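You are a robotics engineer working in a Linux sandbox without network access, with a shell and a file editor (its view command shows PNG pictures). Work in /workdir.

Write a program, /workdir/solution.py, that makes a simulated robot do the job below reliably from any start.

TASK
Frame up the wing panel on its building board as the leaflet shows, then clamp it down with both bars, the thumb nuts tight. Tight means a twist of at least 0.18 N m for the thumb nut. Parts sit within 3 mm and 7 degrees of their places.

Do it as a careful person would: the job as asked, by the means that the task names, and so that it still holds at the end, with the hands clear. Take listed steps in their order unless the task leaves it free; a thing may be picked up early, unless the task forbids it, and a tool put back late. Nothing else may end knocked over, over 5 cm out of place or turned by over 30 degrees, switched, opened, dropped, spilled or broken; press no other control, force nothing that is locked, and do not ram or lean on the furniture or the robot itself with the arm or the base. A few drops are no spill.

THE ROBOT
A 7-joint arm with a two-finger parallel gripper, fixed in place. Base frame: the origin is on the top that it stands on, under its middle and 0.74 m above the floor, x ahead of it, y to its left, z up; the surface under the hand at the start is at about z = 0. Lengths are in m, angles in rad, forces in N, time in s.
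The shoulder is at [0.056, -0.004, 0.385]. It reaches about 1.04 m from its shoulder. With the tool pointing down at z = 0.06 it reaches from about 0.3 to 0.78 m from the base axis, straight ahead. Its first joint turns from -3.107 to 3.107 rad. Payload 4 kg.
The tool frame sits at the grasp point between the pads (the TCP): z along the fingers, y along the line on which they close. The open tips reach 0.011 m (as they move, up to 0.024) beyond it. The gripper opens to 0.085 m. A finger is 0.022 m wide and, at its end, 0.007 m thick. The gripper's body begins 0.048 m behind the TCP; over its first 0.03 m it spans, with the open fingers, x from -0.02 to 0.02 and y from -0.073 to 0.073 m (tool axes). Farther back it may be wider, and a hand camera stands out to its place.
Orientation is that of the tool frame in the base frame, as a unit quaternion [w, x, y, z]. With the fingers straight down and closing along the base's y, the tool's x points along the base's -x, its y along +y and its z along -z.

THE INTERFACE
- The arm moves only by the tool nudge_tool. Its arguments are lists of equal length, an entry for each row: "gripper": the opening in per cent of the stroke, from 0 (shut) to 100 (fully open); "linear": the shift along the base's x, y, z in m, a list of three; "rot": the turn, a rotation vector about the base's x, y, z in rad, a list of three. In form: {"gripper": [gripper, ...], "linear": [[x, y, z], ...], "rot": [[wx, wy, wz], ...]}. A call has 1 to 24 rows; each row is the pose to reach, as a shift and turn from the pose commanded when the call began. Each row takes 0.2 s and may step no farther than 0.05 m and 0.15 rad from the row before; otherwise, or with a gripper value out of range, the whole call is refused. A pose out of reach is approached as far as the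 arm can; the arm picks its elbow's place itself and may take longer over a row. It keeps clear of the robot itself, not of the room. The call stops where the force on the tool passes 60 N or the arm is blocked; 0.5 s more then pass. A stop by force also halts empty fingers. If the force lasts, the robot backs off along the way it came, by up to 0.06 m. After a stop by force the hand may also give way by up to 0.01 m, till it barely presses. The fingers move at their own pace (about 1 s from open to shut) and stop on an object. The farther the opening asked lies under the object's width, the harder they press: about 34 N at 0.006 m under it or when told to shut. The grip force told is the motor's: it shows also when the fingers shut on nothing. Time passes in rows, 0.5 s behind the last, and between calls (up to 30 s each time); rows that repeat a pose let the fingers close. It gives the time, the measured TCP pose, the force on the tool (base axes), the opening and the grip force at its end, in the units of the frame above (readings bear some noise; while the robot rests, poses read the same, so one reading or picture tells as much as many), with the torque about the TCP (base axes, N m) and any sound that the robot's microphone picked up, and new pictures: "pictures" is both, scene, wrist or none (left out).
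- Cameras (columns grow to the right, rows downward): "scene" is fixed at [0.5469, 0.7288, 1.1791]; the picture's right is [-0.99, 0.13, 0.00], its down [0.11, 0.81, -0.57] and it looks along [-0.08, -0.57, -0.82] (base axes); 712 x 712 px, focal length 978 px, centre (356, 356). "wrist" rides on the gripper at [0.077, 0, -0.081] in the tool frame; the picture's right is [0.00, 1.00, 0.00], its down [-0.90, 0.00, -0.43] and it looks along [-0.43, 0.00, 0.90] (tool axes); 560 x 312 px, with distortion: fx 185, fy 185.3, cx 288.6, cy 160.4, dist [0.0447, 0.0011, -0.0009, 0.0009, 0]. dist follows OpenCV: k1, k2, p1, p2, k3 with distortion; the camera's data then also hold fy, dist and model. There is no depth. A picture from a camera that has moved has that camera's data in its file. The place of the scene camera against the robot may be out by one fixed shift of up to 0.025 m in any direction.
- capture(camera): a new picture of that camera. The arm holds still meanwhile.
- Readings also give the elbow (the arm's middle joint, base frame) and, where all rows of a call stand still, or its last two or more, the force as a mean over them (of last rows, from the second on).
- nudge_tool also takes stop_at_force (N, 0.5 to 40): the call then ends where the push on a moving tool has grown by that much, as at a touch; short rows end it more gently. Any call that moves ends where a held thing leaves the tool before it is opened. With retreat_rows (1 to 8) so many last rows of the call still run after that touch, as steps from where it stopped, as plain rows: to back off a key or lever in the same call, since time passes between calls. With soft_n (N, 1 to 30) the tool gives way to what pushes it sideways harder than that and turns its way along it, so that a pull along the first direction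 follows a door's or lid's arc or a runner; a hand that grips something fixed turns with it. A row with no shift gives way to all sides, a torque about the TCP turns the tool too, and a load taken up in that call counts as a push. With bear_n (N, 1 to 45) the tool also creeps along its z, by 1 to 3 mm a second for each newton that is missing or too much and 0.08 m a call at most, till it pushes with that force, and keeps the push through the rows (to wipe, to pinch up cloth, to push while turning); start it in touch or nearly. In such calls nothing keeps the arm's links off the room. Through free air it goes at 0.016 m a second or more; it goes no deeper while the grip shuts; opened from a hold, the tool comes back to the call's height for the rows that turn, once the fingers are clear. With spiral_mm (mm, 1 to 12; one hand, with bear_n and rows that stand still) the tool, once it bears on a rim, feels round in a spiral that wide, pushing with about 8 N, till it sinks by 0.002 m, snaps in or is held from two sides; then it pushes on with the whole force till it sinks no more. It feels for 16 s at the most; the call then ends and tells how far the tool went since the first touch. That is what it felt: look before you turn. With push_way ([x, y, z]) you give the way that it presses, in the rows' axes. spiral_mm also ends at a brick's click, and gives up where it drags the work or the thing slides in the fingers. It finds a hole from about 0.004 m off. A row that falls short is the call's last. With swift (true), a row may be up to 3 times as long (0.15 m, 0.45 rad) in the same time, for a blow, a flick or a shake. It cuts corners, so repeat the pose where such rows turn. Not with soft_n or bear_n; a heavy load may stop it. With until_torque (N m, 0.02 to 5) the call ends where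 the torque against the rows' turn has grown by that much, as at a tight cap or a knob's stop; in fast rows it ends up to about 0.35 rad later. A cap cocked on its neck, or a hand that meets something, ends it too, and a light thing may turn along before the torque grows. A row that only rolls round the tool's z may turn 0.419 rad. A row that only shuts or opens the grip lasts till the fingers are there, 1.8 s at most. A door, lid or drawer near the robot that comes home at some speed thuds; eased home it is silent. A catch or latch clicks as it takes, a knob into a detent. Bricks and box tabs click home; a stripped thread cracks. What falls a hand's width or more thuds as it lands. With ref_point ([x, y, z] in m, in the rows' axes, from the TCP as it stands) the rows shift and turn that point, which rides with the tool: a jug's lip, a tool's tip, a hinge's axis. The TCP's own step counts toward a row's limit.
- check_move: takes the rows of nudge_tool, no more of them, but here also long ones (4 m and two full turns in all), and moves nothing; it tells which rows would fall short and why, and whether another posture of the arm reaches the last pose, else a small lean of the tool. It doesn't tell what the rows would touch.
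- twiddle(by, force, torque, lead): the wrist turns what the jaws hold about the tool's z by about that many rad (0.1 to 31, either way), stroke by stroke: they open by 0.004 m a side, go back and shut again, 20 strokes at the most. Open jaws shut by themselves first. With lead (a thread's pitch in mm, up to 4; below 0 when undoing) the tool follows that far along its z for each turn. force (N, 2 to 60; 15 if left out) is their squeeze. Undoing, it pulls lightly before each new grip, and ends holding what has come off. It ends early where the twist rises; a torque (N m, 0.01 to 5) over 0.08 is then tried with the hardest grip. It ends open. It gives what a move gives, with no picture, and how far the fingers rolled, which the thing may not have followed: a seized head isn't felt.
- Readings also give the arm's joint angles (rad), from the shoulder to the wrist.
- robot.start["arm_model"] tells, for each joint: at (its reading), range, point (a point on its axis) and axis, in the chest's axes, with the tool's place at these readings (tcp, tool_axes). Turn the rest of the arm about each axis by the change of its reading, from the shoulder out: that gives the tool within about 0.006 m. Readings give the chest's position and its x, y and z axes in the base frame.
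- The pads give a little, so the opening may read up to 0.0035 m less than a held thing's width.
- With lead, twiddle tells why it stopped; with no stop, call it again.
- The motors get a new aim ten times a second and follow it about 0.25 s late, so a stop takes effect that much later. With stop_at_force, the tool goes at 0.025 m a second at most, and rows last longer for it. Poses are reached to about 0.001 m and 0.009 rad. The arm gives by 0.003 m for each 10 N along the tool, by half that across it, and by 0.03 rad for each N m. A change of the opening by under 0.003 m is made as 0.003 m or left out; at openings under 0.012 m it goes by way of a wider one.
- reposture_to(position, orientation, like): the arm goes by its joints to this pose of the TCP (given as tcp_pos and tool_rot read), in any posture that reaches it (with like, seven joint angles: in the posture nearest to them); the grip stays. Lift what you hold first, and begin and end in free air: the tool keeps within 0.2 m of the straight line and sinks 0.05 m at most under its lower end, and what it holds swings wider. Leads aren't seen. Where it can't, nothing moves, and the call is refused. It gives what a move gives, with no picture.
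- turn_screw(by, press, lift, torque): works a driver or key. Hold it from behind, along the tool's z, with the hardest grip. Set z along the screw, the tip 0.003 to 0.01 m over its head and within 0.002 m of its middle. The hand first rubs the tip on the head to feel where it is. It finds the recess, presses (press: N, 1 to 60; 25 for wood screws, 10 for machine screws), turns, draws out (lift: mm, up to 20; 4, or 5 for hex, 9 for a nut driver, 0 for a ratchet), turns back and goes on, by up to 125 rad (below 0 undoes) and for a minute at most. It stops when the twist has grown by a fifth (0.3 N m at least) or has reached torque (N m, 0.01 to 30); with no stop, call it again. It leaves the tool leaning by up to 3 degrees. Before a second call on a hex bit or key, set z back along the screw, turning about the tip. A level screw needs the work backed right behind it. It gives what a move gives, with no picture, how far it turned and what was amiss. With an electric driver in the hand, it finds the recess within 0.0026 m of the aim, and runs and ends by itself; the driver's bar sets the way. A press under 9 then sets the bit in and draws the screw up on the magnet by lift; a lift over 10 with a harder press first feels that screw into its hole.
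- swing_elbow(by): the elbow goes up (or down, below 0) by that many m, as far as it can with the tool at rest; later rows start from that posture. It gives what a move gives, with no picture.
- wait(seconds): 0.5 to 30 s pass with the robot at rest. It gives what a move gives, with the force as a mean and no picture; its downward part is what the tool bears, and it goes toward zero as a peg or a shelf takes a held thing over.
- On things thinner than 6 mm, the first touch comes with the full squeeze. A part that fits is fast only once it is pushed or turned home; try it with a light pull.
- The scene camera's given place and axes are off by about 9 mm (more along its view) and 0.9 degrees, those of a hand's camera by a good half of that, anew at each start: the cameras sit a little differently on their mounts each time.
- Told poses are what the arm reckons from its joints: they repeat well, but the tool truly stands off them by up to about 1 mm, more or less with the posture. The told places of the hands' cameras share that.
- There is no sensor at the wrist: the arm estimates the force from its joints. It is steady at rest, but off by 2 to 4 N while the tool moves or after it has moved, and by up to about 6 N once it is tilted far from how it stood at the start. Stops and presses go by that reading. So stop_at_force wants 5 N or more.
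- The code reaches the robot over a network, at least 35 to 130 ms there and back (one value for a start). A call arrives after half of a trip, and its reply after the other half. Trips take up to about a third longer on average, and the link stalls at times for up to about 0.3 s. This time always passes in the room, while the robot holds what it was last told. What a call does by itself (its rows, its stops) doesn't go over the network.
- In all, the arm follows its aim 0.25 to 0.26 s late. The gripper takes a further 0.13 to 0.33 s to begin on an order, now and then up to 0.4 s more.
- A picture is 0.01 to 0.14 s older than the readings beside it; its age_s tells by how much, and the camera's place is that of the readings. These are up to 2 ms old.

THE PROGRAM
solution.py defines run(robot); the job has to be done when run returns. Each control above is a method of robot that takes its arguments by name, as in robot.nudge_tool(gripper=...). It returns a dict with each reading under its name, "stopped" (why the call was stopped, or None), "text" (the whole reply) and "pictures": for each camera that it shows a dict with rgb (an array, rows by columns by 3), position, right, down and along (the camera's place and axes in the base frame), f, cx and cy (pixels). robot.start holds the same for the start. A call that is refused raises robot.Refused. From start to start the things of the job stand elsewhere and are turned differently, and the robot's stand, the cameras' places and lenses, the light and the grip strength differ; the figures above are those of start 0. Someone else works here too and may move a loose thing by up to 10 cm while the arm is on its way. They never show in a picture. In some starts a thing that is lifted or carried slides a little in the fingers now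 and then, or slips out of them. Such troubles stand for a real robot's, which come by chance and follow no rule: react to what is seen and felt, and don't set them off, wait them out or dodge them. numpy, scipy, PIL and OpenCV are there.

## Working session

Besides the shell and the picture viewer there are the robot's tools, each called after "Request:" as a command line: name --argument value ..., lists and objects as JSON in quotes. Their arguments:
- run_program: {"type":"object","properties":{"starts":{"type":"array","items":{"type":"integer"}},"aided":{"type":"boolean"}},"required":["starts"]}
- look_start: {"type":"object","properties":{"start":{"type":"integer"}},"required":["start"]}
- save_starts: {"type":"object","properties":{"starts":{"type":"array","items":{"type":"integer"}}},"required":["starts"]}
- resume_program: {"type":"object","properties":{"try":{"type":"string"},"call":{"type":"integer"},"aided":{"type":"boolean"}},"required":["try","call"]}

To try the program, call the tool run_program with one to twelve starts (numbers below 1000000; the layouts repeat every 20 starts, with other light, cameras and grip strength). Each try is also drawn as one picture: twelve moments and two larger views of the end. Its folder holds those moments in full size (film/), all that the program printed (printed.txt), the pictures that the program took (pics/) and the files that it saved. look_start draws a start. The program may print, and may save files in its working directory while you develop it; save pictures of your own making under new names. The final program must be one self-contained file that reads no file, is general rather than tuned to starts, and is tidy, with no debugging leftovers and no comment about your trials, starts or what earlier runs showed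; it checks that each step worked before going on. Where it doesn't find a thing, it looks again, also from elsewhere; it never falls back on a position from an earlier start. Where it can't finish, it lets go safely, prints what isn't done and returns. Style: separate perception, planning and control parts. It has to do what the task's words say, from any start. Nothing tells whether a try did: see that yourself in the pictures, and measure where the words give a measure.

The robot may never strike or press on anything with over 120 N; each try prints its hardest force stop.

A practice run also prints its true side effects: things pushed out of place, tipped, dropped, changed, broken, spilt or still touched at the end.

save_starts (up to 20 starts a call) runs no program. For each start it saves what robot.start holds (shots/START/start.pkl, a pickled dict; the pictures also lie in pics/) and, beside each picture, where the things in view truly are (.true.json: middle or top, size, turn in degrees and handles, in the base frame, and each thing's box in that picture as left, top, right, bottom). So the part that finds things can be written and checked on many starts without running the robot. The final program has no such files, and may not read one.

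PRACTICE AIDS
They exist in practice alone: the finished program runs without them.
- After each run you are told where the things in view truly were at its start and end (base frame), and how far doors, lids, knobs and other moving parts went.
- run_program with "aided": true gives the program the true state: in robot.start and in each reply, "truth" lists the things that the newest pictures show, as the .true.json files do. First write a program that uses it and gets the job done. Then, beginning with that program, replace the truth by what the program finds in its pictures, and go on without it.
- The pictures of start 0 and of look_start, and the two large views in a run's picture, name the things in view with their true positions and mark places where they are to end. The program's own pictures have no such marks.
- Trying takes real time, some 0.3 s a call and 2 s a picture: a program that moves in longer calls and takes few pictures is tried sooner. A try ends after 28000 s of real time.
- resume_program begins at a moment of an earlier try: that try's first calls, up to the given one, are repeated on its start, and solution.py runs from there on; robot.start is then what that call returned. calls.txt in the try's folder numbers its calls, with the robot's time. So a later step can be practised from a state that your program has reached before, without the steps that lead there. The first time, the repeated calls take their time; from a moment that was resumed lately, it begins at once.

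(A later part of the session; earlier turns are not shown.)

```bash
cd /workdir; ls; ls dev | head -150; wc -l src/*.py; cat dev/t47.py; cat dev/d4.py
```

```text
__pycache__
dev
pics
runs
shots
solution.py
src
start0
tri.py
v
__pycache__
an.py
ba1.py
base.py
build.sh
cal.py
cal004.pkl
cal006.pkl
d1.py
d2.py
d3.py
d4.py
d5.py
e1.py
e2.py
e3.py
e4.py
e5.py
e6.py
e7.py
e8.py
ed.py
ev.py
geo.py
kin.py
lib1.py
m1.py
m2.py
mk.sh
planfit.py
rv.py
scenecams.pkl
scn.pkl
scn.py
show.py
src019
src022
src027
st.sh
sv.py
t1.py
t10.py
t11.py
t12.py
t13.py
t14.py
t15.py
t2.py
t20.py
t21.py
t22.py
t23.py
t24.py
t25.py
t26.py
t3.py
t30.py
t31.py
t32.py
t33.py
t34.py
t35.py
t36.py
t37.py
t38.py
t39.py
t4.py
t40.py
t41.py
t42.py
t43.py
t44.py
t45.py
t46.py
t47.py
t5.py
t6.py
t7.py
t8.py
t9.py
vw.py
wing.py
  180 src/a_geometry.py
  235 src/b_kit.py
  556 src/c_perception.py
  352 src/d_planning.py
  142 src/e_control.py
  173 src/f_lookout.py
  295 src/g_builder.py
 1933 total
from rv import *
import time
for name in '023_0 023_3 022_6 019_17 022_13 022_8'.split():
    R=Run(name.replace('_','_start')); first=next(i for i,x in enumerate(R.S) if x[3]); P=R.parts(first)
    print(name,R.space.shoulder*1000)
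    for st in (1,3):
        stance=WING_RIB.stances[st]; rib=Part(WING_RIB,pose((-0.3,-0.1,0.0015),0.4*Z)@inv(stance.turn))
        t=time.time(); G=R.space.props(rib,P)
        try:
            g,goal=R.space.grasp(rib,rib.stance,P,G,RIB_NOSE); print(' prop',len(G),goal[:3,3]*1000,g.grip[:3,3]*1000,'nose',apply(goal,[0,-.051,0])*1000,'%.1fs'%(time.time()-t))
        except NoGrasp: print(' none'); continue
        try: R.space.grasp(rib,WING_RIB.upright,P,[pose((-0.25,-0.15,0.0095),y*Z) for y in (np.pi/2,-np.pi/2)],RIB_FLIP); print('FLAT FLIP?!')
        except NoGrasp: pass
        for over in (8,14,21):
            piv=np.array([goal[0,3],-0.084,0.012]); ang=np.arcsin(12/(102-over))
            p=Part(WING_RIB,pose(piv,ang*X)@pose(-piv)@pose((over-21)*MM*Y)@goal); t=time.time()
            try:
                g,_=R.space.grasp(p,WING_RIB.upright,P,[pose((-0.1,-0.2,0.0095),y*Z) for y in (np.pi/2,-np.pi/2)],RIB_FLIP)
                print('   flip',p.middle*1000,'spot',g.bite.spot*1000,'tilt',np.degrees(heading_and_tilt(g.pick)[1]),'open %.1f cost %.0f'%(g.bite.opening*1000,g.bite.cost),'%.1fs'%(time.time()-t))
            except NoGrasp: print('   noflip')
RESUME=None
def DEV(B,first):
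    num=int(re.search(r'start(\d+)',os.getcwd()).group(1)); a=B.arm; L=B.lookout
    kinds={0:[WING_RIB]*4,1:[LEADING_EDGE],2:[STRINGER],3:[REAR_SPAR,ROOT_RIB,WING_RIB],4:[NUT],5:[WING_RIB]*4,6:[ROOT_RIB,ROOT_RIB,WING_RIB],7:[LEADING_EDGE],17:[MAIN_SPAR,WING_RIB,WING_RIB]}[num]
    nx=B.tumbles
    class T:
        def __next__(s): v=next(nx); say('   TUMBLE %.0f %.0f'%(v[0]/DEG,v[1]*1000)); return v
    B.tumbles=T()
    if num==7: [next(nx) for i in range(8)]
    for k,kind in enumerate(kinds):
        STATE['tag']=k; say(k,kind.name,'call',STATE.get('n'),'t',a.reading['time_s'])
        try:
            part=[p for p in L.parts if p.kind is kind and p not in B.seated][0]; B.seated.append(part); home=part.pose
            tumbler=len(kinds)==1; done=0
            for attempt in range(16 if tumbler else 8):
                try:
                    if part.stance is kind.upright:
                        if done and not tumbler: break
                        roll=(50 if (k+attempt)%2 else -50)*DEG
                        grip,goal=B.pick(part,kind.upright,B.berths(part,kind.upright,roll,0.02),LOOSE); done=1
                        a.travel(goal@grip,Part(kind,inv(grip))); B.withdraw(kind.width+0.02); part.pose=moved_to(goal,np.r_[goal[:2,3],0.005])
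                    else: B.rearrange(part)
                except Setback: B.let_go()
                L.locate(part,[L.view()])
            say('   END',part.stance is kind.upright)
            if part.stance is kind.upright and not tumbler:
                with B.holding(part,[home@t for t in kind.symmetries]) as tool: B.lower(tool,itertools.cycle(B.PROBES),0.0035,0.001)
                L.locate(part); say('   HOME',tw(inv(home)@part.pose))
        except (Trouble,a.robot.Refused) as e:
            say(''.join(traceback.format_tb(e.__traceback__)[-3:]),'GAVEUP',repr(e)); print('GAVE UP',STATE['tag'],repr(e)); B.withdraw(0.04)
```

```bash
cd /workdir; cat src/d_planning.py
```

```text
# ======================================================================================
# Planning
# ======================================================================================

class Chain:
    """The arm's kinematics, in the base frame."""

    def __init__(self, start):
        model, chest = start["arm_model"], np.array(start["chest position"])
        self.home = np.array(model["at"])
        self.points, self.axes = np.array(model["point"]) + chest, unit(np.array(model["axis"]))
        self.limits = np.array(model["range"])
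        self.tool = pose_from_axes(model["tcp"] + chest, model["tool_axes"])
        self.shoulder = np.r_[self.points[0, :2], self.points[1, 2]]

    def forward(self, joints):
        """The tool's pose, and its motion for a turn of each joint."""
        link, points, axes = np.eye(4), [], []
        for point, axis, angle in zip(self.points, self.axes, joints - self.home):
            points.append(apply(link, point))
            axes.append(link[:3, :3] @ axis)
            link = link @ pose(point, axis * angle) @ pose(-point)
        tool = link @ self.tool
        return tool, np.vstack([np.cross(axes, tool[:3, 3] - points).T, np.transpose(axes)])

    def posture(self, goal):
        """Joint angles with the elbow up that bring the tool to a pose, or None."""
        bearing = heading_of(apply(goal, WRIST) - self.shoulder)
        heading, tilt = heading_and_tilt(goal)
        joints = np.array([bearing, 0.8, 0, 1.8, 0, 0.6 - norm(tilt), wrapped(heading - bearing)])
        for _ in range(80):
            tool, slopes = self.forward(joints)
            miss = np.r_[goal[:3, 3] - tool[:3, 3], turn_of(goal @ inv(tool))]
            if norm(miss) < 1e-3:
                return joints
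            step = slopes.T @ np.linalg.solve(slopes @ slopes.T + 1e-4 * np.eye(6), miss)
            joints = np.clip(joints + step / max(1, norm(step) / 0.4), *(self.limits.T * 0.98))
        return None


def misfit(part, seat):
    """How far a part is from a seat, as a share of what is allowed."""
    kind = part.kind
    if kind is NUT:
        return max(norm(part.middle - seat.middle) / SEAT_PLAY,
                   np.arccos(min(part.pose[2, 2], 1)) / SEAT_TURN)
    offsets = [inv(seat.pose) @ part.pose @ twin for twin in kind.symmetries]
    return min(max(norm(apply(offset, kind.ends) - kind.ends, axis=1).max() / SEAT_PLAY,
                   norm(offset[:3, 3]) / (0.75 * SEAT_PLAY), norm(turn_of(offset)) / SEAT_TURN)
               for offset in offsets)


def is_over_board(point):
    return BOARD_X[0] < point[0] / MM < BOARD_X[1] and BOARD_Y[0] < point[1] / MM < BOARD_Y[1]


def grip_on(stance, spot, heading, lean):
    """The tool's pose on a part in a stance: the pads down to a spot, leaning along themselves."""
    depth = stance.height / 2 - spot[2]
    sine, cosine = abs(np.sin(lean)) + 1e-9, np.cos(lean)
    inset = (min(depth / sine, FINGER_WIDTH) * cosine - depth * sine / cosine) / 2
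    low_side = -X if lean > 0 else X
    corner = tool_pose(spot, heading) @ pose(inset * low_side, lean * Y)
    return corner @ pose(-FINGER_WIDTH / 2 * low_side - tip_reach(stance.width) * Z)


def showing(seat, grip):
    """A pose near a seat in which the camera sees the held part's near end against plain ground."""
    kind = seat.kind
    at = pose((60 * MM if kind is TIP_BLOCK else -10 * MM * np.sign(seat.middle[0]), 0, 45 * MM))
    at = at @ seat.pose
    if kind in RIBS:
        eye = apply(at @ grip, EYE)
        end = min(apply(at, kind.ends), key=lambda end: norm(end - eye))
        behind = end + (end - eye) * (end[2] - 24 * MM) / (eye[2] - end[2])
        at = pose((np.sign(end[1]) * 41 * MM - behind[1]) * Y) @ at
    return at @ grip


# A place for the pads on a part: the frame that the hand is square to, the fingertips' spot and the
# hand's heading in it, the opening to come with, and how awkward the place is.
Bite = namedtuple("Bite", "frame spot heading opening cost")
# grip is the tool's pose in the frame of the held part; pick is its pose as the fingers shut.
Grasp = namedtuple("Grasp", "grip pick bite")


class NoGrasp(Trouble):
    """The part cannot be taken from where it lies."""


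# How far the pads may be from their usual place on a part: slides along it, and the most skew.
Leeway = namedtuple("Leeway", "slides skew")


def both_ways(*amounts):
    return sorted({way * amount for amount in amounts for way in (1, -1)})


EXACT = Leeway(both_ways(0, 3, 6, 12, 24, 38), 9)
LOOSE = Leeway(EXACT.slides + both_ways(18, 30, 44, 60, 100, 140, 168), 50)
# Taken by its edges, a rib springs upright between skewed pads. Square pads hold it near its nose.
RIB_FLIP, RIB_NOSE = Leeway(LOOSE.slides, 75), Leeway([-21, -27, -33, 12], 50)


class Clutter:
    """What stands round a part, and where that leaves the fingers room."""

    SPARES = np.array([11, 7, 4]) * MM

    def __init__(self, racks, others):
        plates, rails = racks
        self.ground = Solids(TABLE + BOARD[:1] + plates)
        self.things = Solids(BOARD[1:] + rails + solids_of(others))
        self.parts = Solids(BOARD[1:2] + solids_of(others))

    def admits(self, tool, opening):
        opening = round(opening, 3)
        fingers = finger_prisms(opening)
        return (self.things.gap(fingers, tool) > 0.3 * MM and self.ground.gap(fingers, tool) > -2 * MM
                and self.parts.gap(jaw_prisms(opening), tool) > 0)

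    @staticmethod
    def places(part, stance, leeway):
        """The hand's headings on a part, slides along it, and skews to it."""
        kind, level = part.kind, part.pose @ stance.turn
        is_round = kind is NUT and stance.width > stance.height
        headings = heading_of(kind.axis) + np.arange(0, 180, 15 if is_round else 180) * DEG
        tipped = np.arctan2(level[2, :3] @ np.cross(Z, kind.axis), level[2, 2]) / DEG
        skews = np.r_[both_ways(0, 3, 6, 9),
                      -np.sign(tipped) * np.arange(12, min(abs(tipped) + 3, leeway.skew + 1), 3)]
        slides = np.array([0] if kind is NUT else leeway.slides)
        return itertools.product(headings, slides * MM, skews * DEG)

    @staticmethod
    def spans(kind, stance, slide, skew):
        """Spots for the fingertips at a place on a part, the deepest first, and the width there."""
        spot = stance.hold + slide * kind.axis
        if abs(spot @ kind.axis) > kind.length / 2 - 6 * MM:
            return
        if stance is kind.upright and abs(skew) < 10 * DEG:
            yield spot, stance.width
            return
        points = apply(inv(stance.turn @ pose(turn=skew * kind.axis)), kind.points)
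        section = points[np.abs((points - spot) @ kind.axis) < FINGER_WIDTH / 2]
        low, size = section.min(axis=0), np.ptp(section, axis=0)
        spot[kind.across] = (low + size / 2)[kind.across]
        for rise in (0, size[2] / 3) if abs(skew) < 50 * DEG else (MM,):
            yield np.r_[spot[:2], low[2] - MM + rise], size[kind.across]

    def bites(self, part, stance, leeway):
        """The places where the pads have room to take a part by the sides it has in a stance."""
        kind = part.kind
        favourite = (0, 0, 24, -24)[part.balks % 4] * MM
        for heading, slide, skew in self.places(part, stance, leeway):
            frame = part.pose @ stance.turn @ pose(turn=skew * kind.axis)
            spans = self.spans(kind, stance, slide, skew) if frame[2, 2] > np.cos(48 * DEG) else ()
            for rank, (spot, width) in enumerate(spans):
                point = apply(frame, spot)
                spot[2] += np.clip(self.ground.top_at(point) - MM - point[2], 0, stance.height / 2)
                tool = frame @ grip_on(stance, spot, heading, 0)
                if self.admits(tool, width + self.SPARES[-1]):
                    spare = next(spare for spare in self.SPARES if self.admits(tool, width + spare))
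                    cost = abs(slide - favourite) / MM + 10 * rank + 5 * abs(skew) / DEG
                    yield Bite(frame, spot, heading, width + spare, cost)

    def has_room(self, part, leeway):
        return any(self.bites(part, part.stance, leeway))


class Workspace:
    """Which poses the hand can take over the table, and the ways between them."""

    SPAN = 0.256, 0.725
    ROLL = 2.6
    TRAVEL_HEIGHT = 0.1
    HUB = 0.08 * Y
    SIGHT = np.array([-np.sin(10 * DEG), 0, np.cos(10 * DEG)])

    def __init__(self, chain, board, leaflet):
        self.shoulder = apply(inv(board), chain.shoulder)
        self.leaflet, self.racks = leaflet, ([], [])
        self.fixtures = Solids(placed(ROBOT_STAND, inv(board)) + backdrop(*leaflet))

    def is_on_table(self, point):
        foot, end = self.leaflet
        return point[1] < foot - 5 * MM or point[0] > end

    def stretch(self, tool):
        """The wrist's distance and bearing from the shoulder, and the hand's roll on the arm."""
        wrist = apply(tool, WRIST) - self.shoulder
        bearing = heading_of(wrist)
        return norm(wrist), bearing, wrapped(heading_and_tilt(tool)[0] - bearing)

    def reaches(self, tool):
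        span, _, roll = self.stretch(tool)
        return self.SPAN[0] < span < self.SPAN[1] and abs(roll) < self.ROLL

    def is_clear(self, tool, opening, margin):
        return self.fixtures.gap(HAND_BODY + finger_prisms(opening), tool) > margin

    def viewpoint(self, target, heading, tilt, distance):
        """A pose that looks at a target, as near to a heading and tilt as the arm can, or None."""
        outward = np.cross(-Z, direction(heading_of(target - self.shoulder)))
        options = itertools.product(np.arange(-40, 66, 5), np.arange(-150, 181, 30), (0, 0.04, 0.1))
        for lean, turn, back in sorted(options, key=lambda o: abs(o[0]) + abs(o[1]) / 4 + 300 * o[2]):
            tool = tool_pose(target, heading + turn * DEG, tilt + lean * DEG * outward)
            tool = tool @ pose(-EYE - (distance + back) * self.SIGHT)
            if (tool[2, 3] > self.TRAVEL_HEIGHT and self.reaches(tool)
                    and self.is_clear(tool, STROKE, 18 * MM)):
                return tool
        return None

    def unfolded(self, tool, least_span=SPAN[0]):
        """A pose moved outward, if need be, to where the wrist is so far from the shoulder."""
        wrist = apply(tool, WRIST) - self.shoulder
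        missing = np.sqrt(max(least_span ** 2 - wrist[2] ** 2, 0)) - norm(wrist[:2])
        return pose(max(missing, 0) * direction(heading_of(wrist))) @ tool

    def sweep(self, start, goal, last_joint):
        """Poses from start to goal: straight, unless that would fold or wind up the arm."""
        (span, bearing, roll), (end_span, end_bearing, end_roll) = map(self.stretch, (start, goal))
        (heading, tilt), (_, end_tilt) = map(heading_and_tilt, (start, goal))
        if abs(roll) > self.ROLL - 0.4 and abs(last_joint) > 1.5:
            roll = last_joint + wrapped(roll - last_joint)
        turn = end_roll - roll + wrapped(end_bearing - bearing)
        shift = goal[:3, 3] - start[:3, 3]
        count = int(max(norm(shift) / 0.036, (abs(turn) + norm(end_tilt - tilt)) / 0.1)) + 1
        least_span = min(span, end_span, self.SPAN[0] + 0.01)
        poses = []
        for share in np.arange(1, count) / count:
            tool = tool_pose(start[:3, 3] + share * shift, heading + share * turn,
                             tilt + share * (end_tilt - tilt))
            poses.append(self.unfolded(tool, least_span))
        return poses + [goal]

    def hub(self, height, roll=0.0):
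        """An easy pose over the board."""
        return tool_pose(self.HUB + height * Z, heading_of(self.HUB - self.shoulder) + roll)

    def route(self, start, goal, opening, last_joint, load=None):
        """Poses that lead up from the start, across and down to the goal.

        The load is a held part, with its pose in the tool's frame.
        """
        def is_clear(tool):
            return self.is_clear(tool, opening, 2 * MM) and (
                load is None or self.fixtures.gap(load.kind.prisms, tool @ load.pose) > 2 * MM)

        for height in self.TRAVEL_HEIGHT + np.arange(0, 0.26, 0.05):
            first, last = (raised(tool, max(height - tool[2, 3], 0)) for tool in (start, goal))
            hub = self.hub(max(height, last[2, 3]), self.stretch(last)[2])
            direct = self.sweep(first, last, last_joint)
            for across in (direct, self.sweep(first, hub, last_joint) + self.sweep(hub, last, 0)):
                if all(map(is_clear, across[1:])):
                    eased = [raised(start, rise) for rise in (8 * MM, 20 * MM)
                             if start[2, 3] + rise < first[2, 3]]
                    return [*eased, first, *across, goal]
        raise Trouble("there is no clear way for the hand")

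    def can_work(self, tool):
        """Whether the arm reaches a pose, and the free air over it."""
        over = moved_to(tool, np.r_[tool[:2, 3], self.TRAVEL_HEIGHT])
        return self.reaches(tool) and self.reaches(over)

    def grasp(self, part, stance, others, goals, leeway):
        """A grasp that can take the part and leave it at one of the goals; and that goal."""
        kind, clutter = part.kind, Clutter(self.racks, others)

        def suits(tool, opening):
            return (self.can_work(tool) and self.is_clear(tool, round(opening, 3), 3 * MM)
                    and clutter.admits(tool, opening))

        options = []
        for bite in clutter.bites(part, stance, leeway):
            for heading in (bite.heading, bite.heading + np.pi):
                roll = self.stretch(bite.frame @ tool_pose(bite.spot, heading))[2]
                options += [(bite.cost + 4 * abs(roll) + abs(lean), bite, heading, lean)
                            for lean in np.arange(-50, 51, 2.5)]
        for _, bite, heading, lean in sorted(options, key=lambda option: option[0]):
            grip = grip_on(stance, bite.spot, heading, lean * DEG)
            for goal in goals if suits(bite.frame @ grip, bite.opening) else ():
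                if suits(goal @ stance.turn @ grip, stance.width + 4 * MM):
                    return Grasp(stance.turn @ grip, bite.frame @ grip, bite), goal
        raise NoGrasp(f"the {kind.name} cannot be taken from where it lies")

    def drags(self, part, others):
        """Ways to slide a part under the shut fingertips: their pose on it, and a shift.

        The shortest that leave room to take the part come first.
        """
        kind, clutter = part.kind, Clutter(self.racks, others)
        things = Solids(BOARD + sum(self.racks, []) + solids_of(others))
        tightest = min(things.gap(kind.prisms, part.pose), 0) - MM
        axis = part.pose[:3, kind.along]
        along = unit(axis * (1, 1, 0))
        across, edge = np.cross(Z, along), part.stance.width / 2
        pressers = [tool_pose(part.middle + slide * MM * axis + side * across + tip_reach(0) * Z,
                              heading_of(along) + quarters * np.pi / 2)
                    for slide in (0, 15, -15, 30, -30) for side in (0, edge, -edge)
                    for quarters in (0, 2, 1, 3)]

        def can_press(tool):
            return (things.gap(finger_prisms(0), tool) > 0.5 * MM and self.can_work(tool)
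                    and self.is_clear(tool, 0, 5 * MM))

        options = []
        for way in (across, -across, along, -along):
            free, roomy, option = list(filter(can_press, pressers)), 0, None
            for shift in np.outer(np.r_[3:30:3, 30:160:6], way * MM):
                moved = Part(kind, pose(shift) @ part.pose)
                free = [tool for tool in free if can_press(pose(shift) @ tool)]
                if roomy == 3 or not free or things.gap(kind.prisms, moved.pose) < tightest:
                    break
                roomy += clutter.has_room(moved, Leeway(both_ways(0, 24, 44, 168), 9))
                option = (-roomy, norm(shift) if roomy else -norm(shift)), free[0], shift
            options += [option] if option else []
        return [option[1:] for option in sorted(options, key=lambda option: option[0])]

    def clearings(self, kind, others):
        """Spots on the table, in easy reach, where a part can lie along the board's span."""
        things = Solids(BOARD + sum(self.racks, []) + solids_of(others))
        room = [box((-kind.length / 2 / MM, kind.length / 2 / MM), (-15, 15), (1, 60))]
        spots = ground_grid((0.05, 0.04), (0.45, 0.21), 35 * MM).reshape(-1, 3)
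        for spot in sorted(spots, key=lambda spot: abs(norm((spot - self.shoulder)[:2]) - 0.45)):
            tool = tool_pose(spot, np.pi * (spot[0] < self.shoulder[0]))
            if (min(things.gap(room, pose(spot)), self.fixtures.gap(room, pose(spot))) > 20 * MM
                    and self.can_work(tool) and self.is_clear(tool, STROKE, 10 * MM)):
                yield spot

    def props(self, rib, others):
        """Poses for a flat rib with its nose over the board's near edge, in easy reach."""
        things = Solids(placed(POSTS) + solids_of(others))
        room = [box((-35, 35), (-102, 16), (1, 60))]
        spots = [np.array([x, BOARD_Y[0], 0]) * MM for x in range(-170, 171, 20)]
        flat = pose((0, -30 * MM, BOARD_TOP * MM + rib.stance.height / 2), np.pi * Z)
        return [pose(spot) @ flat @ inv(rib.stance.turn)
                for spot in sorted(spots, key=lambda spot: abs(norm(spot - self.shoulder) - 0.6))
                if min(things.gap(room, pose(spot)), self.fixtures.gap(room, pose(spot))) > 0]

    def ramp(self, upper_side, slope):
        """Two poses high over the table: one pointing down, and one with the fingers sloping up.

        In the second, the pad on the given side of the tool's y lies over the other one.
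        """
        bearing = np.arcsin(-self.shoulder[1] / 0.77)
        bearing = np.pi - bearing if self.shoulder[0] > 0 else bearing
        outward, foot = direction(bearing), self.shoulder * (1, 1, 0)
        heading = bearing + upper_side * np.pi / 2
        tilt = (np.pi / 2 + slope) * np.cross(-Z, outward)
        return (tool_pose(foot + 0.5 * outward + 0.25 * Z, heading),
                tool_pose(foot + 0.77 * outward + 0.33 * Z, heading, tilt))
```

```bash
cd /workdir; cat src/g_builder.py; cat src/e_control.py
```

```text
class Builder:
    """Puts the parts in their seats, one by one."""

    HOVER = 24 * MM
    ATTEMPTS = 20
    # Where to aim, across and along a part, each time that it does not go in.
    PROBES = np.array([(0, 0), (0, 1.5), (0, -1.5), (1, 0), (-1, 0), (0, 0), (1.5, 1), (-1.5, -1),
                       (-1.5, 1), (1.5, -1), (0, 3), (0, -3)]) * MM
    TIP_SLIDE, RIB_SLIDE = 6.5 * MM, 8.5 * MM
    # Rolls and heights from which to let a part tumble.
    TUMBLES = [(r * DEG, h * MM) for h in (18, 28, 40) for r in (50, -50, 35, -35, 65, -65) if (h, abs(r)) != (18, 65)]
    THREAD, PITCH, TORQUE = 6.5 * MM, 1.0, 0.3

    def __init__(self, robot):
        self.arm = Arm(robot)
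        self.lookout = Lookout(self.arm)
        self.seated = []
        self.tumbles = itertools.cycle(self.TUMBLES)

    def build(self, seats):
        for seat in seats:
            self.install(seat)

    def choose(self, seat):
        """The loose part of the seat's kind to go on with.

        One that lies on the frame comes first, then one that stands ready. Of those that block one
        another, the fallen one is dealt with.
        """
        lookout = self.lookout
        loose = [p for p in lookout.parts if p.kind is seat.kind and p not in self.seated]
        if not loose:
            loose = [lookout.search(seat.kind, lookout.parts, seat.middle)]
            lookout.parts += loose

        def rank(part):
            clutter = Clutter(self.arm.space.racks, lookout.others(part))
            has_room = clutter.has_room(part, EXACT)
            return (not is_over_board(part.middle), not has_room, has_room != (part.pose[2, 2] > 0.95),
                    norm(part.middle - seat.middle))

        return min(loose, key=rank)

    def install(self, seat):
        probes = itertools.cycle(self.PROBES)
        between_combs = POST_STATIONS[0] <= round(seat.middle[0] / MM) <= POST_STATIONS[1]
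        put_in = (self.screw_on if seat.kind is NUT else
                  self.slot_in if between_combs else self.start_in)
        for _ in range(self.ATTEMPTS):
            part = self.choose(seat)
            try:
                try:
                    put_in(part, seat, probes)
                except NoGrasp:
                    self.rearrange(part)
            except Setback:
                self.let_go()
            self.lookout.locate(part, [self.lookout.view()])
            if misfit(part, seat) < 1:
                part.pose = seat.pose
                self.seated.append(part)
                return
        raise Trouble(f"the {seat.kind.name} would not go home")

    def withdraw(self, opening):
        """Opens the fingers and lifts them clear."""
        self.arm.set_opening(opening)
        self.arm.rise_to(Workspace.TRAVEL_HEIGHT)

    def let_go(self):
        """Sets down whatever the fingers still hold, and lifts them clear."""
        arm = self.arm
        for _ in range(3):
            with contextlib.suppress(Setback):
                if arm.is_holding:
                    arm.touch(raised(arm.tool, tip_reach(0) - arm.tool[2, 3]), 8)
                self.withdraw(arm.width + 7 * MM if arm.is_holding else arm.opening)
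                return

    def pick(self, part, stance, goals, leeway):
        """Takes up a part so that it can go to one of the goals; gives the grip and that goal."""
        arm, lookout, kind = self.arm, self.lookout, part.kind
        grasp, goal = arm.space.grasp(part, stance, lookout.others(part), goals, leeway)
        arm.straighten()
        arm.opening = round(grasp.bite.opening, 3)
        arm.travel(grasp.pick @ pose(-0.03 * Z))
        part.balks += 1
        spread = np.r_[[2 * MM] * 2, 0.3 * MM, [0.2 * DEG] * 2, 2 * MM / max(kind.length, 0.1)]
        spread[kind.along] /= 1 if kind.length < 0.2 else 20
        fit = fit_part(part, [lookout.view()], lookout.others(part), spread, axes=stance.turn[:3, :3])
        if fit.support < 0.5 or fit.matches < 10:
            raise Setback("the part is not where it was")
        pick = fit.part.pose @ inv(part.pose) @ grasp.pick
        part.pose = fit.part.pose
        arm.settle_at(pick @ pose(-0.02 * Z))
        if arm.touch(pick) > 2 * MM:
            raise Setback("the fingers met something on the way")
        if stance.height < 4 * MM:
            arm.bottom_out(5 * MM)
        arm.set_opening(0)
        if not arm.is_holding or stance is kind.upright and not -4.5 * MM < arm.width - stance.width < 2 * MM:
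            self.withdraw(round(grasp.bite.opening, 3))
            raise Setback("the fingers did not shut on the part")
        part.balks = 0
        slip = apply(inv(pick), arm.tool[:3, 3])
        return grasp.grip @ pose((slip[0], 0, slip[2])), goal

    def held(self, part, grip):
        """The grip, with any slide or turn between the pads that the camera shows."""
        arm, kind = self.arm, part.kind
        view, others = self.lookout.view(), self.lookout.others(part)
        spread = np.r_[0.1 * MM + 3 * MM * kind.axis, [0.02 * DEG] * 3]
        if kind is NUT:
            spread[kind.across] = 3 * MM
        if kind is TIP_BLOCK:
            spread[[kind.across, 5]] = 0.4 * MM, 1.5 * DEG
        fits = [fit_part(Part(kind, arm.tool @ inv(grip) @ pose(slide * kind.axis)), [view], others,
                         spread, (9, 5, 2.5)) for slide in (0, -5 * MM, 5 * MM)]
        fit = max(fits, key=lambda fit: worth_of(fit) + 0.03 * (fit is fits[0]))
        return inv(fit.part.pose) @ arm.tool if fit.matches >= 10 else grip

    @contextlib.contextmanager
    def holding(self, part, goals):
        """Takes a part to just over one of the goals; gives the tool's pose for that goal.

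        A short part is first looked at in the fingers. When the block ends, the part is let go.
        """
        arm, kind = self.arm, part.kind
        grip, goal = self.pick(part, kind.upright, goals, EXACT)
        try:
            if kind.length < 0.2:
                arm.travel(arm.space.unfolded(showing(Part(kind, goal), grip)), Part(kind, inv(grip)))
                grip = self.held(part, grip)
            else:
                arm.travel(raised(goal @ grip, self.HOVER), Part(kind, inv(grip)))
            if not arm.is_holding:
                raise Setback("the fingers are empty")
            yield goal @ grip
        finally:
            part.pose = arm.tool @ inv(grip)
        self.withdraw(kind.width + 7 * MM)
        if misfit(part, Part(kind, goal)) < 1.5:
            part.pose = goal

    def lower(self, tool, probes, perch, depth=0.0):
        """Lowers the held part, and tries here and there while it perches so high up."""
        arm = self.arm
        along = direction(heading_and_tilt(tool)[0])
        for across_by, along_by in itertools.islice(probes, 5):
            aim = pose(across_by * np.cross(Z, along) + along_by * along) @ tool
            arm.rise_to(aim[2, 3] + self.HOVER - MM, step=8 * MM)
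            arm.settle_at(raised(aim, self.HOVER))
            arm.touch(raised(aim, -depth), 12)
            if arm.tool[2, 3] < aim[2, 3] + perch:
                return

    def slot_in(self, part, seat, probes):
        """Lowers a strip, a rib or a bar to the bottom of its slots, or over its posts."""
        with self.holding(part, [seat.pose @ twin for twin in part.kind.symmetries]) as tool:
            self.lower(tool, probes, (3.5 if part.kind.length > 0.2 else 6) * MM, 2 * MM)

    def start_in(self, part, seat, probes):
        """Starts a part in its slots and lets it slide home.

        This is for parts outside the combs, where any pressure would lever the spars out.
        """
        slide = self.TIP_SLIDE if part.kind is TIP_BLOCK else self.RIB_SLIDE
        with self.holding(part, [raised(seat.pose, slide)]) as tool:
            self.lower(tool, [next(probes) / 2], 0)
        part.pose = seat.pose

    def screw_on(self, part, seat, probes):
        """Slips a nut over its stud, down to where the thread takes, and tightens it."""
        start = raised(seat.pose, self.THREAD)
        if norm((part.middle - seat.middle)[:2]) > 3 * MM or part.middle[2] > start[2, 3] + 3 * MM:
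            goals = [start @ pose(turn=angle * Z) for angle in np.arange(0, 360, 30) * DEG]
            with self.holding(part, goals) as tool:
                self.lower(tool, probes, 4 * MM)
        if self.tighten(seat):
            part.pose = seat.pose

    def tighten(self, seat):
        """Turns a nut down until the torque is there twice running; tells whether it got there."""
        arm, opening = self.arm, NUT.width + 9 * MM
        heading = heading_of(seat.middle - arm.space.shoulder)
        tool = seat.pose @ grip_on(NUT.upright, 0 * Z, heading, 0)
        arm.opening = opening
        arm.travel(raised(tool, self.HOVER))
        stops = []
        while stops[-2:] != [True, True] and len(stops) < 8 and arm.width > NUT.width / 2:
            arm.settle_at(tool)
            stops.append(arm.twiddle(by=15, lead=self.PITCH, torque=self.TORQUE,
                                     force=40 if any(stops) else 15))
        self.withdraw(opening)
        return stops[-2:] == [True, True]

    def rearrange(self, part):
        """Brings a part that has fallen badly a step nearer to standing upright in the open."""
        stance, ways = part.stance, [self.stand_up]
        if stance is not part.kind.upright:
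            is_flat = stance.width > 3 * stance.height
            ways.append(self.tumble if not is_flat else self.prop if part.kind in RIBS else self.topple)
        for way in ways:
            with contextlib.suppress(NoGrasp):
                return way(part)
        return self.drag(part)

    def berths(self, part, stance, roll=0.0, drop=0.0):
        """Poses for a part in a stance at bare spots; rolled further, and higher up, if asked."""
        kind = part.kind
        rest = pose((stance.height / 2 + drop) * Z, roll * kind.axis) @ inv(stance.turn)
        return [pose(spot, (kind.along * np.pi / 2 + yaw) * Z) @ rest
                for spot in self.lookout.clearings(part) for yaw in (0, np.pi)]

    @contextlib.contextmanager
    def carrying(self, part, grip):
        """Gives the held part as a load, and notes where the hand has it when the block ends."""
        try:
            yield Part(part.kind, inv(grip))
        finally:
            part.pose = self.arm.tool @ inv(grip)

    def set_down(self, part, grip, goal, squares=True):
        """Puts the held part down at a goal; the fingers may shut once more to stand it square."""
        arm = self.arm
        with self.carrying(part, grip) as load:
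            arm.travel(raised(goal @ grip, self.HOVER), load)
            arm.touch(raised(goal @ grip, -8 * MM), 8)
        part.pose, opening = goal, arm.width + (9 if arm.is_holding else 40) * MM
        if squares:
            arm.set_opening(opening)
            arm.set_opening(0)
        self.withdraw(opening)

    def stand_up(self, part):
        """Takes a part by its proper sides, however awkwardly, and stands it on a bare spot."""
        kind = part.kind
        self.set_down(part, *self.pick(part, kind.upright, self.berths(part, kind.upright),
                                       RIB_FLIP if kind in RIBS else LOOSE))

    def prop(self, rib):
        """Lays a flat rib with its nose on the board's edge, so that a finger can get under it."""
        goals = self.arm.space.props(rib, self.lookout.others(rib))
        self.set_down(rib, *self.pick(rib, rib.stance, goals, RIB_NOSE), squares=False)

    def tumble(self, part):
        """Lets a stubby part, or one on edge, fall over onto another side at a bare spot."""
        stance, (roll, drop) = part.stance, next(self.tumbles)
        if stance.height > stance.width:
            roll, drop = 40 * DEG * np.sign(turn_of(stance.turn) @ part.kind.axis), 12 * MM
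        grip, goal = self.pick(part, stance, self.berths(part, stance, roll, drop), LOOSE)
        with self.carrying(part, grip) as load:
            self.arm.travel(raised(goal @ grip, self.HOVER), load)
            self.arm.follow([goal @ grip], step=8 * MM)
        self.withdraw(self.arm.width + 16 * MM)
        part.pose = moved_to(goal, np.r_[goal[:2, 3], stance.height / 2])

    def topple(self, part):
        """Turns a flat part a quarter over, by letting it tip on the lower pad of a raised hand.

        If it cannot be taken squarely and in balance, it is first just laid on a bare spot.
        """
        arm, kind, stance = self.arm, part.kind, part.stance
        grip, goal = self.pick(part, stance, self.berths(part, stance), LOOSE)
        tool = goal @ grip
        if (tool[2, 2] > -0.99 or abs(arm.width - stance.width) > 1.5 * MM
                or abs((grip[:3, 3] - kind.balance) @ kind.axis) > 7 * MM):
            return self.set_down(part, grip, goal, squares=False)
        side = 1 if grip[2, 1] > 0 else -1
        down, sloping = arm.space.ramp(side, np.arctan2(stance.height, stance.width) + 9 * DEG)
        with self.carrying(part, grip) as load:
            arm.travel(down, load)
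            arm.travel(sloping)
            arm.set_opening(max(np.hypot(stance.width, stance.height) + 5 * MM, 14 * MM))
            arm.set_opening(0)
            arm.travel(down)
        turned = pose(turn=np.pi / 2 * unit(np.cross(side * tool[:3, 1], Z))) @ goal
        goal = moved_to(turned, np.r_[goal[:2, 3], stance.width / 2])
        return self.set_down(part, inv(goal) @ tool, goal)

    def drag(self, part):
        """Slides a part along under the fingertips, to where there is room to take it."""
        arm = self.arm
        drags = arm.space.drags(part, self.lookout.others(part))
        if not drags:
            raise Trouble(f"the {part.kind.name} is stuck where the fingers cannot get at it")
        tool, shift = drags[part.balks // 2 % len(drags)]
        part.balks += 1
        arm.opening = 0.0
        arm.travel(raised(tool, self.HOVER))
        arm.touch(raised(tool, -MM), 8)
        arm.follow([pose(shift) @ arm.tool], step=3 * MM, bear_n=6)
        part.pose = pose(shift) @ part.pose
        self.withdraw(0)

# ======================================================================================
# Control
# ======================================================================================

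class FellShort(Setback):
    """The arm did not get to its aim."""


class Arm:
    """Moves the hand through poses in the board frame."""

    ROW_SHIFT, ROW_TURN, CALL_ROWS = 0.04, 0.11, 18

    def __init__(self, robot):
        self.robot, self.reading = robot, robot.start
        self.chain = Chain(robot.start)
        self.calibration = self.space = None
        self.aim, self.opening = self.told, STROKE

    @property
    def told(self):
        turn = Rotation.from_quat(np.roll(self.reading["tool_rot"], -1))
        return pose(self.reading["tcp_pos"], turn.as_rotvec())

    @property
    def joints(self):
        return np.array(self.reading["joint angles"])

    @property
    def tool(self):
        return self.calibration.from_told(self.joints) @ self.told

    @property
    def width(self):
        return self.reading["width"]

    @property
    def is_holding(self):
        return self.width > 0.3 * MM and self.reading["grasp_force"] >= 3

    def shoot(self, camera="wrist"):
        picture = self.robot.capture(camera=camera)["pictures"][camera]
        return Shot(camera, picture, self.told, self.joints, self.width)

    def _take(self, reading, aim=None):
        """Takes in the reply to a move; gives False if the move was stopped."""
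        self.reading, stopped = reading, reading["stopped"]
        self.aim = self.told if stopped or aim is None else aim
        if stopped and "left the tool" in stopped:
            raise Setback("the part slipped out of the fingers")
        return not stopped

    def _nudge(self, aims, **guards):
        reading = self.robot.nudge_tool(
            gripper=[100 * self.opening / STROKE] * len(aims),
            linear=[(aim[:3, 3] - self.aim[:3, 3]).tolist() for aim in aims],
            rot=[turn_of(aim @ inv(self.aim)).tolist() for aim in aims], **guards)
        return self._take(reading, aims[-1])

    def follow(self, poses, step=ROW_SHIFT, settle=0, **guards):
        """Goes through the poses; gives False if one of the guards ended the move."""
        to_told = inv(self.calibration.from_told(self.joints))
        aims, last = [], self.aim
        for goal in (to_told @ tool for tool in poses):
            shift, turn = goal[:3, 3] - last[:3, 3], turn_of(goal @ inv(last))
            count = int(np.ceil(max(norm(shift) / step, norm(turn) / self.ROW_TURN) - 0.002))
            aims += [moved_to(pose(turn=share * turn) @ last, last[:3, 3] + share * shift)
                     for share in np.arange(1, count + 1) / count]
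            last = aims[-1] if aims else last
        aims += [last] * settle
        for first in range(0, len(aims), self.CALL_ROWS):
            if not self._nudge(aims[first:first + self.CALL_ROWS], **guards):
                if guards:
                    return False
                raise Setback(f"the arm was stopped: {self.reading['stopped']}")
            lag = twist_of(inv(self.aim) @ self.told)
            if norm(lag[:3]) > 0.012 or norm(lag[3:]) > 0.07:
                self.aim = self.told
                raise FellShort("the arm fell short of its aim")
        return True

    def rise_to(self, height, step=0.02):
        self.follow([raised(self.tool, max(height - self.tool[2, 3], 0))], step=step)

    def travel(self, goal, load=None):
        """Goes to a pose by way of the free air over the table."""
        def route():
            return self.space.route(self.tool, goal, self.opening, self.joints[-1], load)

        try:
            self.follow(route(), settle=1)
        except FellShort:
            self.go_to_hub()
            self.follow(route(), settle=1)

    def go_to_hub(self):
        """Rises, and goes by the joints to a pose high over the board with the elbow up."""
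        with contextlib.suppress(FellShort):
            self.rise_to(0.3)
        goal = self.calibration.board @ self.space.hub(0.3)
        self._take(self.robot.reposture_to(
            position=goal[:3, 3].tolist(), like=self.chain.posture(goal).tolist(),
            orientation=np.roll(Rotation.from_matrix(goal[:3, :3]).as_quat(), 1).tolist()), goal)

    def straighten(self):
        """Undoes a flipped wrist, and lifts an elbow that has sunk to one side."""
        if abs(self.joints[4]) > 2 and self.joints[5] < -0.5:
            self.go_to_hub()
        if abs(self.joints[2]) > 0.5:
            self._take(self.robot.swing_elbow(by=0.3), self.aim)

    def settle_at(self, goal):
        """Goes straight to a pose nearby and takes out what the readings show to be amiss."""
        for attempt in range(4):
            self.follow([goal], step=0.02, settle=1)
            shift = self.calibration.board[:3, :3] @ (goal - self.tool)[:3, 3]
            turn = turn_of(goal @ inv(self.tool))
            if np.abs(shift).max() < 0.6 * MM and np.abs(turn).max() < 0.005:
                return
            self.aim = self.told

    def touch(self, goal, force=9):
        """Creeps to a pose, or until it meets something; gives how far it stays off."""
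        self.follow([goal], step=3 * MM, stop_at_force=force)
        return norm((self.tool - goal)[:3, 3])

    def set_opening(self, opening):
        self.opening = float(np.clip(opening, 0, STROKE))
        self._nudge([self.aim] * 2)

    def bottom_out(self, depth):
        """Goes on down by some depth, and leans lightly on what the fingertips meet."""
        if not self.follow([raised(self.tool, -depth)], step=3 * MM, stop_at_force=6):
            self.follow([raised(self.tool, -3 * MM)], settle=1)

    def twiddle(self, **settings):
        """Turns what is between the fingers, stroke by stroke; tells whether it met the torque."""
        self._take(self.robot.twiddle(**settings))
        self.opening = round(self.width, 3)
        return "torque" in (self.reading["stopped"] or "")
```

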